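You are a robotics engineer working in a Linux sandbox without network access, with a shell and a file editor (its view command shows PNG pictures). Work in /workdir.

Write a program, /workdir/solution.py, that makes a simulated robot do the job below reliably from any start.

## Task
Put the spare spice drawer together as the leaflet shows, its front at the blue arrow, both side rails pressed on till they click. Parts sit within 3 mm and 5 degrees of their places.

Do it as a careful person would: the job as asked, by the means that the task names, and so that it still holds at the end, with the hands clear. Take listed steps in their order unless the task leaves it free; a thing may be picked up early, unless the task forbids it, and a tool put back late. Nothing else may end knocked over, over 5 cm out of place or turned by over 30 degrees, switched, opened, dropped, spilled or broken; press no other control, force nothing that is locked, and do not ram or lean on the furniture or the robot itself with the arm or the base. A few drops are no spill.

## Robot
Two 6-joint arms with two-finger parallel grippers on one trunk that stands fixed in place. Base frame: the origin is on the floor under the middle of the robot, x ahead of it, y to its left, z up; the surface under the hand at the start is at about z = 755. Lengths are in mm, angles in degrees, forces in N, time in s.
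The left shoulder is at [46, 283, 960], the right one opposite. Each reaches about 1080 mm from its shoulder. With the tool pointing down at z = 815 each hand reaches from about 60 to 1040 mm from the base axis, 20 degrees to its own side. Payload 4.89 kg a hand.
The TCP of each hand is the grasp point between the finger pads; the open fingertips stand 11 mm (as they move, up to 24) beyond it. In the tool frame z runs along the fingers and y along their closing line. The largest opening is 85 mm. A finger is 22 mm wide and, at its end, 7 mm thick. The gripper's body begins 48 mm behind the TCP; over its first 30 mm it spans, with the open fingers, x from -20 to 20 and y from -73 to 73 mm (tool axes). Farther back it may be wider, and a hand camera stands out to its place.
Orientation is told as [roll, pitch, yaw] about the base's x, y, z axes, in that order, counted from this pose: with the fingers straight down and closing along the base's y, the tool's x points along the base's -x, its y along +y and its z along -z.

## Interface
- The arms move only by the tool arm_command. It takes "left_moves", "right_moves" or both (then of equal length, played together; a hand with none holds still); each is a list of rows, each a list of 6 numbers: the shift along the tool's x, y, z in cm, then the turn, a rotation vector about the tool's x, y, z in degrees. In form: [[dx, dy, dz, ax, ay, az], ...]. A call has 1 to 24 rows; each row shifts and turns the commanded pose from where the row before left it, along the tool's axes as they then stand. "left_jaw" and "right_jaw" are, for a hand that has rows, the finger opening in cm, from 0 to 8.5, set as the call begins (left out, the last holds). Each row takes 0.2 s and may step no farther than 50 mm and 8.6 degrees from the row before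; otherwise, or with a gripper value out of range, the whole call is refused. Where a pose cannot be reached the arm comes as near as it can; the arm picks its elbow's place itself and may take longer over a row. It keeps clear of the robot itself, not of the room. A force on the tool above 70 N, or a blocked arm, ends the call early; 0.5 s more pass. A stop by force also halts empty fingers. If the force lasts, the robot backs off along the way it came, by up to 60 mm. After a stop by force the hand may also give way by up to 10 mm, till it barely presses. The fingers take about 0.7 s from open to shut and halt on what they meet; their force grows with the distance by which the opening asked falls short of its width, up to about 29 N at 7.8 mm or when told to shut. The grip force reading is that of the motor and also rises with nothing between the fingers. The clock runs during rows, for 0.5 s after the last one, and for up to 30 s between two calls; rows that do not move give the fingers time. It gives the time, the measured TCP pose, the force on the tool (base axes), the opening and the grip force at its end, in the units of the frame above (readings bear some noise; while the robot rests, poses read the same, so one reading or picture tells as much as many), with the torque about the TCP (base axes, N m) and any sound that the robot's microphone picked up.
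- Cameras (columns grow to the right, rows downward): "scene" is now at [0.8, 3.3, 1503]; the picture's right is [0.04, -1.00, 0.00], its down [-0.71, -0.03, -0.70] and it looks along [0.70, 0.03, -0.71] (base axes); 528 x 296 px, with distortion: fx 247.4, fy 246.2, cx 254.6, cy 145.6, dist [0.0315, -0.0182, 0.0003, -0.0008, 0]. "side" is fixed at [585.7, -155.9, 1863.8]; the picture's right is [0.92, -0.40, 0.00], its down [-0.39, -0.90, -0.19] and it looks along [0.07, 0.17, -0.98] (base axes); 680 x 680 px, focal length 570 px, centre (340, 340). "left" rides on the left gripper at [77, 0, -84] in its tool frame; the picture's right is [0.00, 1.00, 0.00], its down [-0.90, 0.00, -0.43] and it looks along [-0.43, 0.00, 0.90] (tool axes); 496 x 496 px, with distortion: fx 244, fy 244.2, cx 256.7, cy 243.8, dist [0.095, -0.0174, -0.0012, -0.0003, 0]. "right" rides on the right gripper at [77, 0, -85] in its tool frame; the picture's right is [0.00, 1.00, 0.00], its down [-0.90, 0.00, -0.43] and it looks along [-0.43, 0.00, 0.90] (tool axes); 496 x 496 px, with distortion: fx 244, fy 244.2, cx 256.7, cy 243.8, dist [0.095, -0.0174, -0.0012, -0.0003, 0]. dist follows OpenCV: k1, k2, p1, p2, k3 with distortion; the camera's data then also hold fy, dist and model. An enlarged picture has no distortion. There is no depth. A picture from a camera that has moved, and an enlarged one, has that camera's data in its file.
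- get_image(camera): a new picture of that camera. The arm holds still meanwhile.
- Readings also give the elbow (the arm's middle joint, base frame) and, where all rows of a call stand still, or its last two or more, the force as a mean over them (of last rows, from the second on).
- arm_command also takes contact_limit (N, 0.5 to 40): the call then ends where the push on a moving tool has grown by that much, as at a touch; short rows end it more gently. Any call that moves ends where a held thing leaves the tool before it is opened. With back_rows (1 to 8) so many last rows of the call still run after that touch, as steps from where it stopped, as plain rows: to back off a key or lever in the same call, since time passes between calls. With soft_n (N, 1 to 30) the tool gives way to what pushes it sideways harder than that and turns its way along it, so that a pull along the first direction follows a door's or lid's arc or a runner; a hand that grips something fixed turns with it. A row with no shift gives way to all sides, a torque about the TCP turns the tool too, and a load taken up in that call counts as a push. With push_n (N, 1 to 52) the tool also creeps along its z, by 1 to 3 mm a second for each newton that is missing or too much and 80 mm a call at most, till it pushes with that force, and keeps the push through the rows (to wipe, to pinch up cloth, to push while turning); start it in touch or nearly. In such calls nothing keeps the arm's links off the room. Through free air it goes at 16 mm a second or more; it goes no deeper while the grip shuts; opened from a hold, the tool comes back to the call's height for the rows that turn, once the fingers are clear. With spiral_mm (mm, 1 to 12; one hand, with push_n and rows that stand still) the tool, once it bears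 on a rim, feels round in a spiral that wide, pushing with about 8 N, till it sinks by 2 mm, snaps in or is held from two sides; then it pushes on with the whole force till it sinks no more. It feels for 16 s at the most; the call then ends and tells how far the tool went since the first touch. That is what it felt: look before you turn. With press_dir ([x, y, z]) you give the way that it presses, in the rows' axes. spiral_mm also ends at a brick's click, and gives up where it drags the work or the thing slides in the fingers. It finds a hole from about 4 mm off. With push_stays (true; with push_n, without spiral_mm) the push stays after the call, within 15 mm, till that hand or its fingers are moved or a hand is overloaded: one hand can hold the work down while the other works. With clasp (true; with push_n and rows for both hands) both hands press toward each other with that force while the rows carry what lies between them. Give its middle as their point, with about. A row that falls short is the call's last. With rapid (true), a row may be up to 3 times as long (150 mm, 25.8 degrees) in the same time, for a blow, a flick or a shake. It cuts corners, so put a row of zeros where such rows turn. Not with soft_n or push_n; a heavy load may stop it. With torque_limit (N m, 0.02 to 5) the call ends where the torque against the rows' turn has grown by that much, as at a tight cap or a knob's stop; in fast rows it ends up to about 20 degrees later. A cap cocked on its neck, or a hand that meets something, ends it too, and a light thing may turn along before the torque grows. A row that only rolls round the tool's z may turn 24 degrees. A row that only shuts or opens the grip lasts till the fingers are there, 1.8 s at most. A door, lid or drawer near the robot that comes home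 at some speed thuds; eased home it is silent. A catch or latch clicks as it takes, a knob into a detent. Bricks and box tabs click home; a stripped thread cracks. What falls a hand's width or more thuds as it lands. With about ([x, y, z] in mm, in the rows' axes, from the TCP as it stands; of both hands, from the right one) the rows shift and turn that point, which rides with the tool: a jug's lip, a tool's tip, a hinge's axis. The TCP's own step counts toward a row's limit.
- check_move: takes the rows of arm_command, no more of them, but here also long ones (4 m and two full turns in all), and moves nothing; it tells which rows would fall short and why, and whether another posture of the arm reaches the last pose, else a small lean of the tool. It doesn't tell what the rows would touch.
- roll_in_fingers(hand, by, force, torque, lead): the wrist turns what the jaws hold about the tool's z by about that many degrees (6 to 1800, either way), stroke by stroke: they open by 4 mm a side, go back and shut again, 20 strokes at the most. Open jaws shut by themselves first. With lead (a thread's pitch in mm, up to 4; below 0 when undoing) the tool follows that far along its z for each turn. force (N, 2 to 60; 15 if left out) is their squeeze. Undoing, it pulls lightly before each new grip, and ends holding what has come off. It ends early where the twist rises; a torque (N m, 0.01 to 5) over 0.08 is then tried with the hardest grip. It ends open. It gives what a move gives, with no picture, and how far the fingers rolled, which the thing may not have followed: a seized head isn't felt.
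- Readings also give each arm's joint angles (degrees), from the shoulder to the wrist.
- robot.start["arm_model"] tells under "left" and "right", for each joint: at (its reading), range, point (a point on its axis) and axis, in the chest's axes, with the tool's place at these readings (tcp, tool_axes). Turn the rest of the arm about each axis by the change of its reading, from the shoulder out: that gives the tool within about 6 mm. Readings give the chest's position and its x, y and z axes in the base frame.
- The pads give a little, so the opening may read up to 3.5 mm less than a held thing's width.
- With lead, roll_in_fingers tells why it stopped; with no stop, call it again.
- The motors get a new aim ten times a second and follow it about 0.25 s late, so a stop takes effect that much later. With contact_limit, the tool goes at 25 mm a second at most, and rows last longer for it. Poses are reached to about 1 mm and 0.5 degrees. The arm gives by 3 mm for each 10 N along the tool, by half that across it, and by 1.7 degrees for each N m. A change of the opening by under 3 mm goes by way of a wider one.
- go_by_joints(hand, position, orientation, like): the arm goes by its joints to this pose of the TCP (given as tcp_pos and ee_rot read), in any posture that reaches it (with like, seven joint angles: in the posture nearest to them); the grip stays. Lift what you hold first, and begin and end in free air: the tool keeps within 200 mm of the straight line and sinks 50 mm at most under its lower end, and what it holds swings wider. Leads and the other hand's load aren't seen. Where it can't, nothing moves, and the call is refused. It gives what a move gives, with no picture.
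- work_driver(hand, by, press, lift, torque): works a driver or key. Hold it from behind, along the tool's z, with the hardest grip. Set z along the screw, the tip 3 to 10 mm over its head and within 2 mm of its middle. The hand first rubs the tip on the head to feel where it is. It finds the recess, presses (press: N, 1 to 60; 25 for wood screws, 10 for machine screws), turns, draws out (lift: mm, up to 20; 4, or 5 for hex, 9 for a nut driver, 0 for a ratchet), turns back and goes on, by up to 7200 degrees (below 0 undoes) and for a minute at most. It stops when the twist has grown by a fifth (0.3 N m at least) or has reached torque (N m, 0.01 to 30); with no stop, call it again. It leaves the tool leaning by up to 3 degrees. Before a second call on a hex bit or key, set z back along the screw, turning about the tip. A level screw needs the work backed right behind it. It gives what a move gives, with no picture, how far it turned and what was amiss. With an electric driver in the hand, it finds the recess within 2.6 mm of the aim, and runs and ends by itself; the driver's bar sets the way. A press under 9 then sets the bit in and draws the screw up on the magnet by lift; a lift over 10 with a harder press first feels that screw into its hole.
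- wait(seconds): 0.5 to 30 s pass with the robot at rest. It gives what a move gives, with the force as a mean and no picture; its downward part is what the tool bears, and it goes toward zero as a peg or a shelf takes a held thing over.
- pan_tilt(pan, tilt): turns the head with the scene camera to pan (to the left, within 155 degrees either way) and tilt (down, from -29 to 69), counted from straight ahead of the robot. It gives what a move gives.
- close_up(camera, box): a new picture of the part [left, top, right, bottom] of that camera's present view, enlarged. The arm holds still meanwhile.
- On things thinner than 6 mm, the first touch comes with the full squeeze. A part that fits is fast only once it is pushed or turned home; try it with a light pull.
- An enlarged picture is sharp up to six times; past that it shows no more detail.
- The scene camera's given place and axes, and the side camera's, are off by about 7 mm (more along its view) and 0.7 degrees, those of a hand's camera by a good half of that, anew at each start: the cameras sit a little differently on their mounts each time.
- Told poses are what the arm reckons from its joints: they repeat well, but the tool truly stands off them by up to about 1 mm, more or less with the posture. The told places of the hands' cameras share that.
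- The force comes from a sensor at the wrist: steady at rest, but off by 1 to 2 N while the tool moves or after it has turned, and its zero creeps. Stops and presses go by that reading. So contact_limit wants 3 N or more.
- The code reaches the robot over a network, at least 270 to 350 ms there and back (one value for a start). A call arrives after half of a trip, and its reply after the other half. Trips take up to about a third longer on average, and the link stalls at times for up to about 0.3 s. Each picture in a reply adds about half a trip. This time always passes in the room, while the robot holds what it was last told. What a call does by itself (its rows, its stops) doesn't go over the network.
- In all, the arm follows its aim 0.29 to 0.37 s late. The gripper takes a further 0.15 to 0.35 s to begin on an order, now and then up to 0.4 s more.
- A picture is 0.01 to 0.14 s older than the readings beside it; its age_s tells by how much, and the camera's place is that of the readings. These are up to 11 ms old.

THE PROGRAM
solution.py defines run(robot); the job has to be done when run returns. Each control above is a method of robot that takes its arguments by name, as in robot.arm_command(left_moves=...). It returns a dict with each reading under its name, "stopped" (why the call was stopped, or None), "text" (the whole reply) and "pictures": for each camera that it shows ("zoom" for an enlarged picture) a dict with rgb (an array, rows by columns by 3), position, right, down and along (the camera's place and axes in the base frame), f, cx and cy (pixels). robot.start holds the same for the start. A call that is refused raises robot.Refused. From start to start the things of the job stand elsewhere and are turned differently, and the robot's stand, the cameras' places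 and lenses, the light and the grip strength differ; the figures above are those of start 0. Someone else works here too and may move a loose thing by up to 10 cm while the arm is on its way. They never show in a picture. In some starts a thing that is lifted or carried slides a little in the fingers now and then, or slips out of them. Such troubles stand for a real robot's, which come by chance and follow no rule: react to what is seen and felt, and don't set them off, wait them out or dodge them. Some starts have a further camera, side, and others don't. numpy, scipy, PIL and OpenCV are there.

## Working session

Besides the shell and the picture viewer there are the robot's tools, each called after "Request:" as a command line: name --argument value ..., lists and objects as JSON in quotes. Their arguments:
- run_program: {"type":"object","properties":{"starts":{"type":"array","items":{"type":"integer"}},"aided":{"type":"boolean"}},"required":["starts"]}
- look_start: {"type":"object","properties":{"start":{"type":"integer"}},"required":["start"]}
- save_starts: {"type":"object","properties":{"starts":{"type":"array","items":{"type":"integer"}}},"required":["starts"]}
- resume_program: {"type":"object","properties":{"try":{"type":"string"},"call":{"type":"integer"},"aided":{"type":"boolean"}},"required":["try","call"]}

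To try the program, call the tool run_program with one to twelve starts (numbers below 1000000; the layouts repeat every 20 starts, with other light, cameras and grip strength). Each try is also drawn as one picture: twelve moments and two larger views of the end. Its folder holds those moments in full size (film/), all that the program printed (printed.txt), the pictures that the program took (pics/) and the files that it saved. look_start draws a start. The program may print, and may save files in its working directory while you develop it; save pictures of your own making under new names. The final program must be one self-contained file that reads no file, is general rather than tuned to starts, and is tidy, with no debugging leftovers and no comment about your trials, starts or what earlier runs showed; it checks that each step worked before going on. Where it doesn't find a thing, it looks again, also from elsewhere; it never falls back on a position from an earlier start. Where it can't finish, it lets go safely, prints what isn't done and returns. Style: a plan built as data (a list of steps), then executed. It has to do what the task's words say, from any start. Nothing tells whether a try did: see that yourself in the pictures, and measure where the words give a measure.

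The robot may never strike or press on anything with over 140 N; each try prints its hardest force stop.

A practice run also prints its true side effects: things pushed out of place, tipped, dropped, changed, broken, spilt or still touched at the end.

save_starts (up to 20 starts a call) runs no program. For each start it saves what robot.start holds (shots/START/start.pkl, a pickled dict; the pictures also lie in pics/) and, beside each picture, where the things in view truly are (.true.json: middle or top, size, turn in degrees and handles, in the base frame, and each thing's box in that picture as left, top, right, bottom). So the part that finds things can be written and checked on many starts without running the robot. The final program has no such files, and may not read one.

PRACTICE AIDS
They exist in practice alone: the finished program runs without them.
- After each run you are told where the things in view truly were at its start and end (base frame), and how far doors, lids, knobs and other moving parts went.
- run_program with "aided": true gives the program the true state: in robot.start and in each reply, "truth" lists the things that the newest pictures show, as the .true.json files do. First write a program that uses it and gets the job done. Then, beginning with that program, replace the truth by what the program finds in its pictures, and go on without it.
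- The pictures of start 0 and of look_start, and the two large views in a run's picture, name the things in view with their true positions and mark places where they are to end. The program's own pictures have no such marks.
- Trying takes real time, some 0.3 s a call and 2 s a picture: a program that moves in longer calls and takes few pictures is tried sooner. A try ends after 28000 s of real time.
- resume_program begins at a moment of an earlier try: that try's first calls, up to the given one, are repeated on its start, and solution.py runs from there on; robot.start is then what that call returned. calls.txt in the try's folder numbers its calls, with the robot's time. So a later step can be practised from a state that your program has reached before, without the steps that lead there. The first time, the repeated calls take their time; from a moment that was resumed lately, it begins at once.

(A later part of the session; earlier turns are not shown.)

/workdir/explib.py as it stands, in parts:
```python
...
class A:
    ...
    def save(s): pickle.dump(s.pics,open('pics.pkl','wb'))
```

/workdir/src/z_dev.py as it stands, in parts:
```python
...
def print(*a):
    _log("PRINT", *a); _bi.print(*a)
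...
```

```bash
cd /workdir; cat > t7.py <<'E'
import numpy as np
# base, back, front, lengthwise, 3 cross, handle, clip, 2 rails (x y), from the true end lists
D={144:"719 -9 802 18 624 -40 719 -9 677 -22 719 -10 759 3 599 -48 614 -43 687 90 751 -108",
147:"679 -9 686 -97 669 89 678 -9 675 33 678 -9 683 -52 667 116 668 100 782 0 575 -19",
148:"746 59 751 -28 740 158 746 59 744 102 747 59 748 16 738 184 739 168 850 65 643 53",
149:"722 10 635 0 821 21 722 10 765 15 722 10 679 5 847 24 831 23 734 -93 710 113",
150:"635 52 722 43 536 63 635 52 592 56 635 52 678 47 510 66 526 64 646 155 624 -51",
151:"642 89 630 176 656 -9 642 89 648 46 642 89 636 131 660 -35 658 -20 539 74 745 104",
153:"712 -13 681 68 747 -106 712 -13 727 -54 712 -13 696 26 756 -131 751 -116 615 -50 809 24",
154:"721 22 804 -5 626 51 721 22 680 34 721 22 762 9 601 59 616 54 752 121 690 -78",
155:"697 7 784 -2 598 18 697 7 654 11 697 7 739 3 572 21 588 19 708 111 685 -96",
156:"678 44 592 60 775 26 678 44 720 36 678 44 635 51 801 21 786 24 659 -58 697 146",
157:"676 -8 588 -1 774 -17 675 -8 718 -12 675 -8 632 -4 801 -19 785 -17 666 -111 685 96",
159:"563 56 575 -30 549 154 563 56 557 98 564 56 570 13 546 181 548 165 666 71 460 41"}
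N=np.array([87.5,-99.2,0,-43,0,43,-125.2,-109.2,104j,-104j])
for k,s in D.items():
    p=np.array(s.split(),float).reshape(-1,2)@[1,1j];q=p[1:]-p[0];r=(q*N.conj()).sum();e=abs(q/(r/abs(r))-N)
    print(k,'largest offset %.1f mm'%e.max())
E
python3 t7.py; for d in runs/034_start*; do echo $(basename $d) snaps $(grep -c -i snap $d/calls.txt) pops $(grep -c -i -w pop $d/calls.txt); done; sed -n 60,62p runs/034_start144/calls.txt | cut -c1-200; ls runs/034_start144/film; python3 -c "
from PIL import Image;print(Image.open('runs/034_start144/film.png').size)"
```

```text
144 largest offset 1.5 mm
147 largest offset 1.5 mm
148 largest offset 1.0 mm
149 largest offset 0.7 mm
150 largest offset 0.7 mm
151 largest offset 1.0 mm
153 largest offset 1.4 mm
154 largest offset 1.2 mm
155 largest offset 1.0 mm
156 largest offset 1.1 mm
157 largest offset 1.2 mm
159 largest offset 1.2 mm
034_start144 snaps 0 pops 0
034_start147 snaps 0 pops 0
034_start148 snaps 0 pops 0
034_start149 snaps 0 pops 0
034_start150 snaps 0 pops 0
034_start151 snaps 0 pops 0
034_start153 snaps 0 pops 0
034_start154 snaps 0 pops 0
034_start155 snaps 0 pops 0
034_start156 snaps 0 pops 0
034_start157 snaps 0 pops 0
034_start159 snaps 0 pops 0
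60 183.8 s arm_command
61 186.0 s arm_command
62 186.4 s close_up
00_0s.png
01_29s.png
02_57s.png
03_133s.png
04_173s.png
05_220s.png
06_266s.png
07_338s.png
08_419s.png
09_524s.png
10_653s.png
11_780s.png
(1280, 1000)
```

```bash
cd /workdir; python3 -c "
from PIL import Image,ImageDraw
import glob,os
o=Image.new('RGB',(1480,1110))
for i,d in enumerate(sorted(glob.glob('runs/034_start*'))):
    ps=sorted(glob.glob(d+'/pics/*_zoom.png'),key=lambda p:int(os.path.basename(p).split('_')[0]))
    im=Image.open(ps[-2]).convert('RGB').rotate(180).resize((370,370));ImageDraw.Draw(im).text((4,4),d[-3:],fill=(255,255,0));o.paste(im,(i%4*370,i//4*370))
o.save('v/ends.png')"; cmp solution.py old/final_034.py && echo same
```

```text
same
```

View /workdir/v/ends.png

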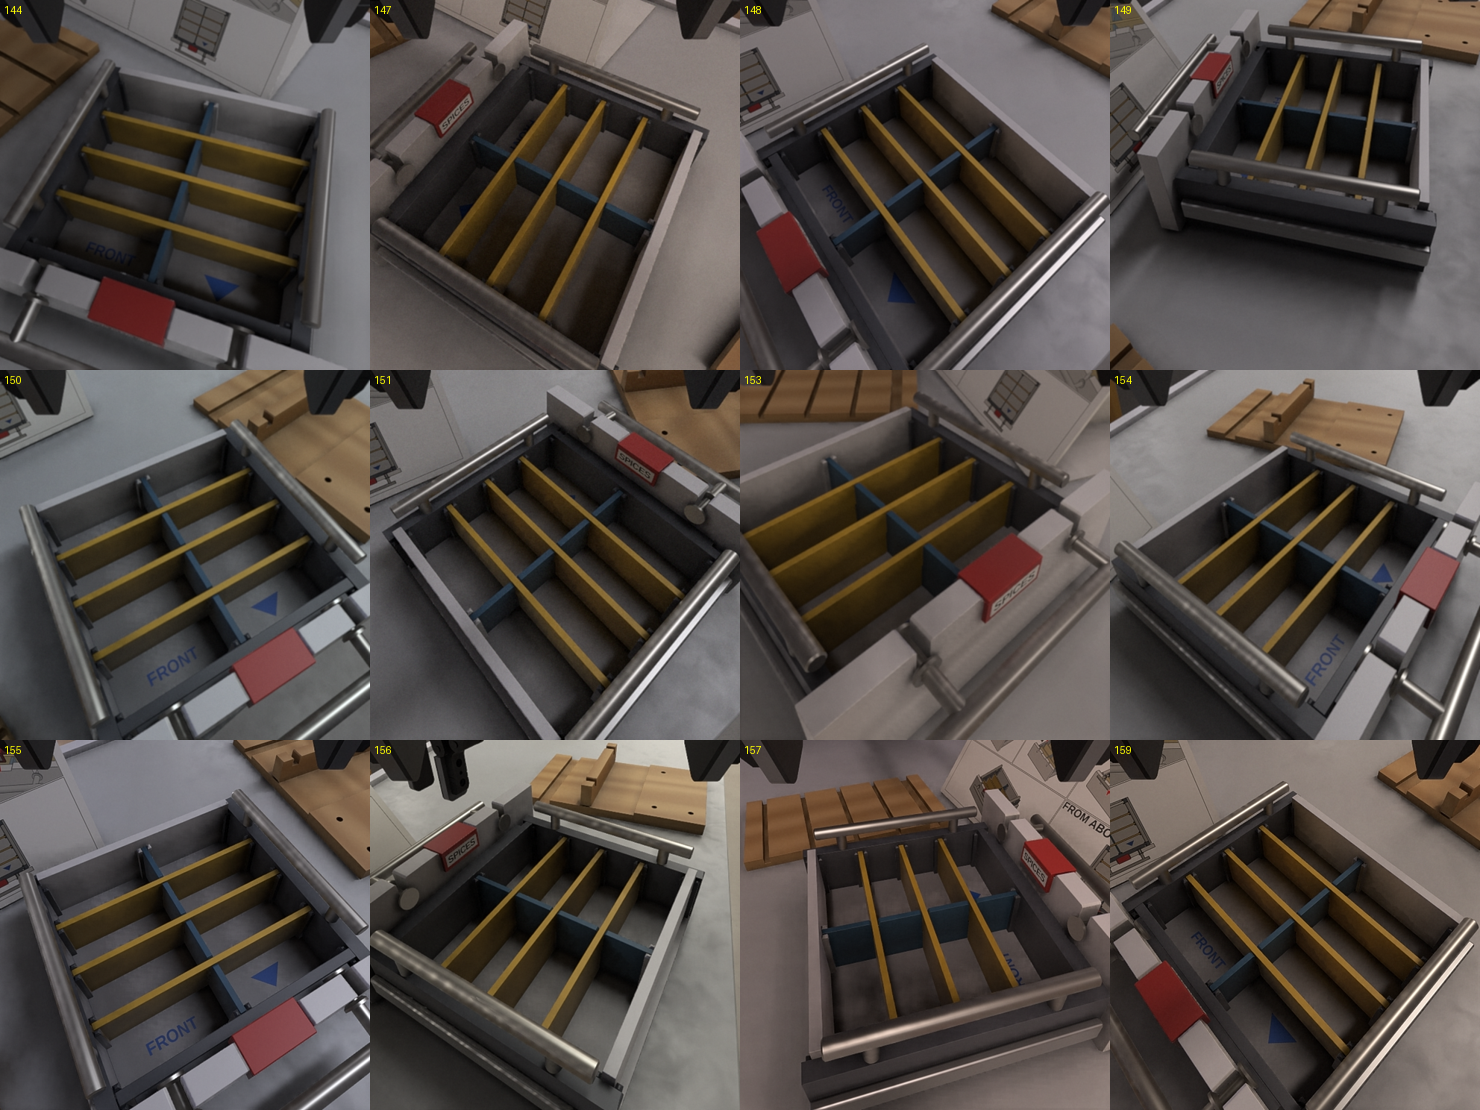

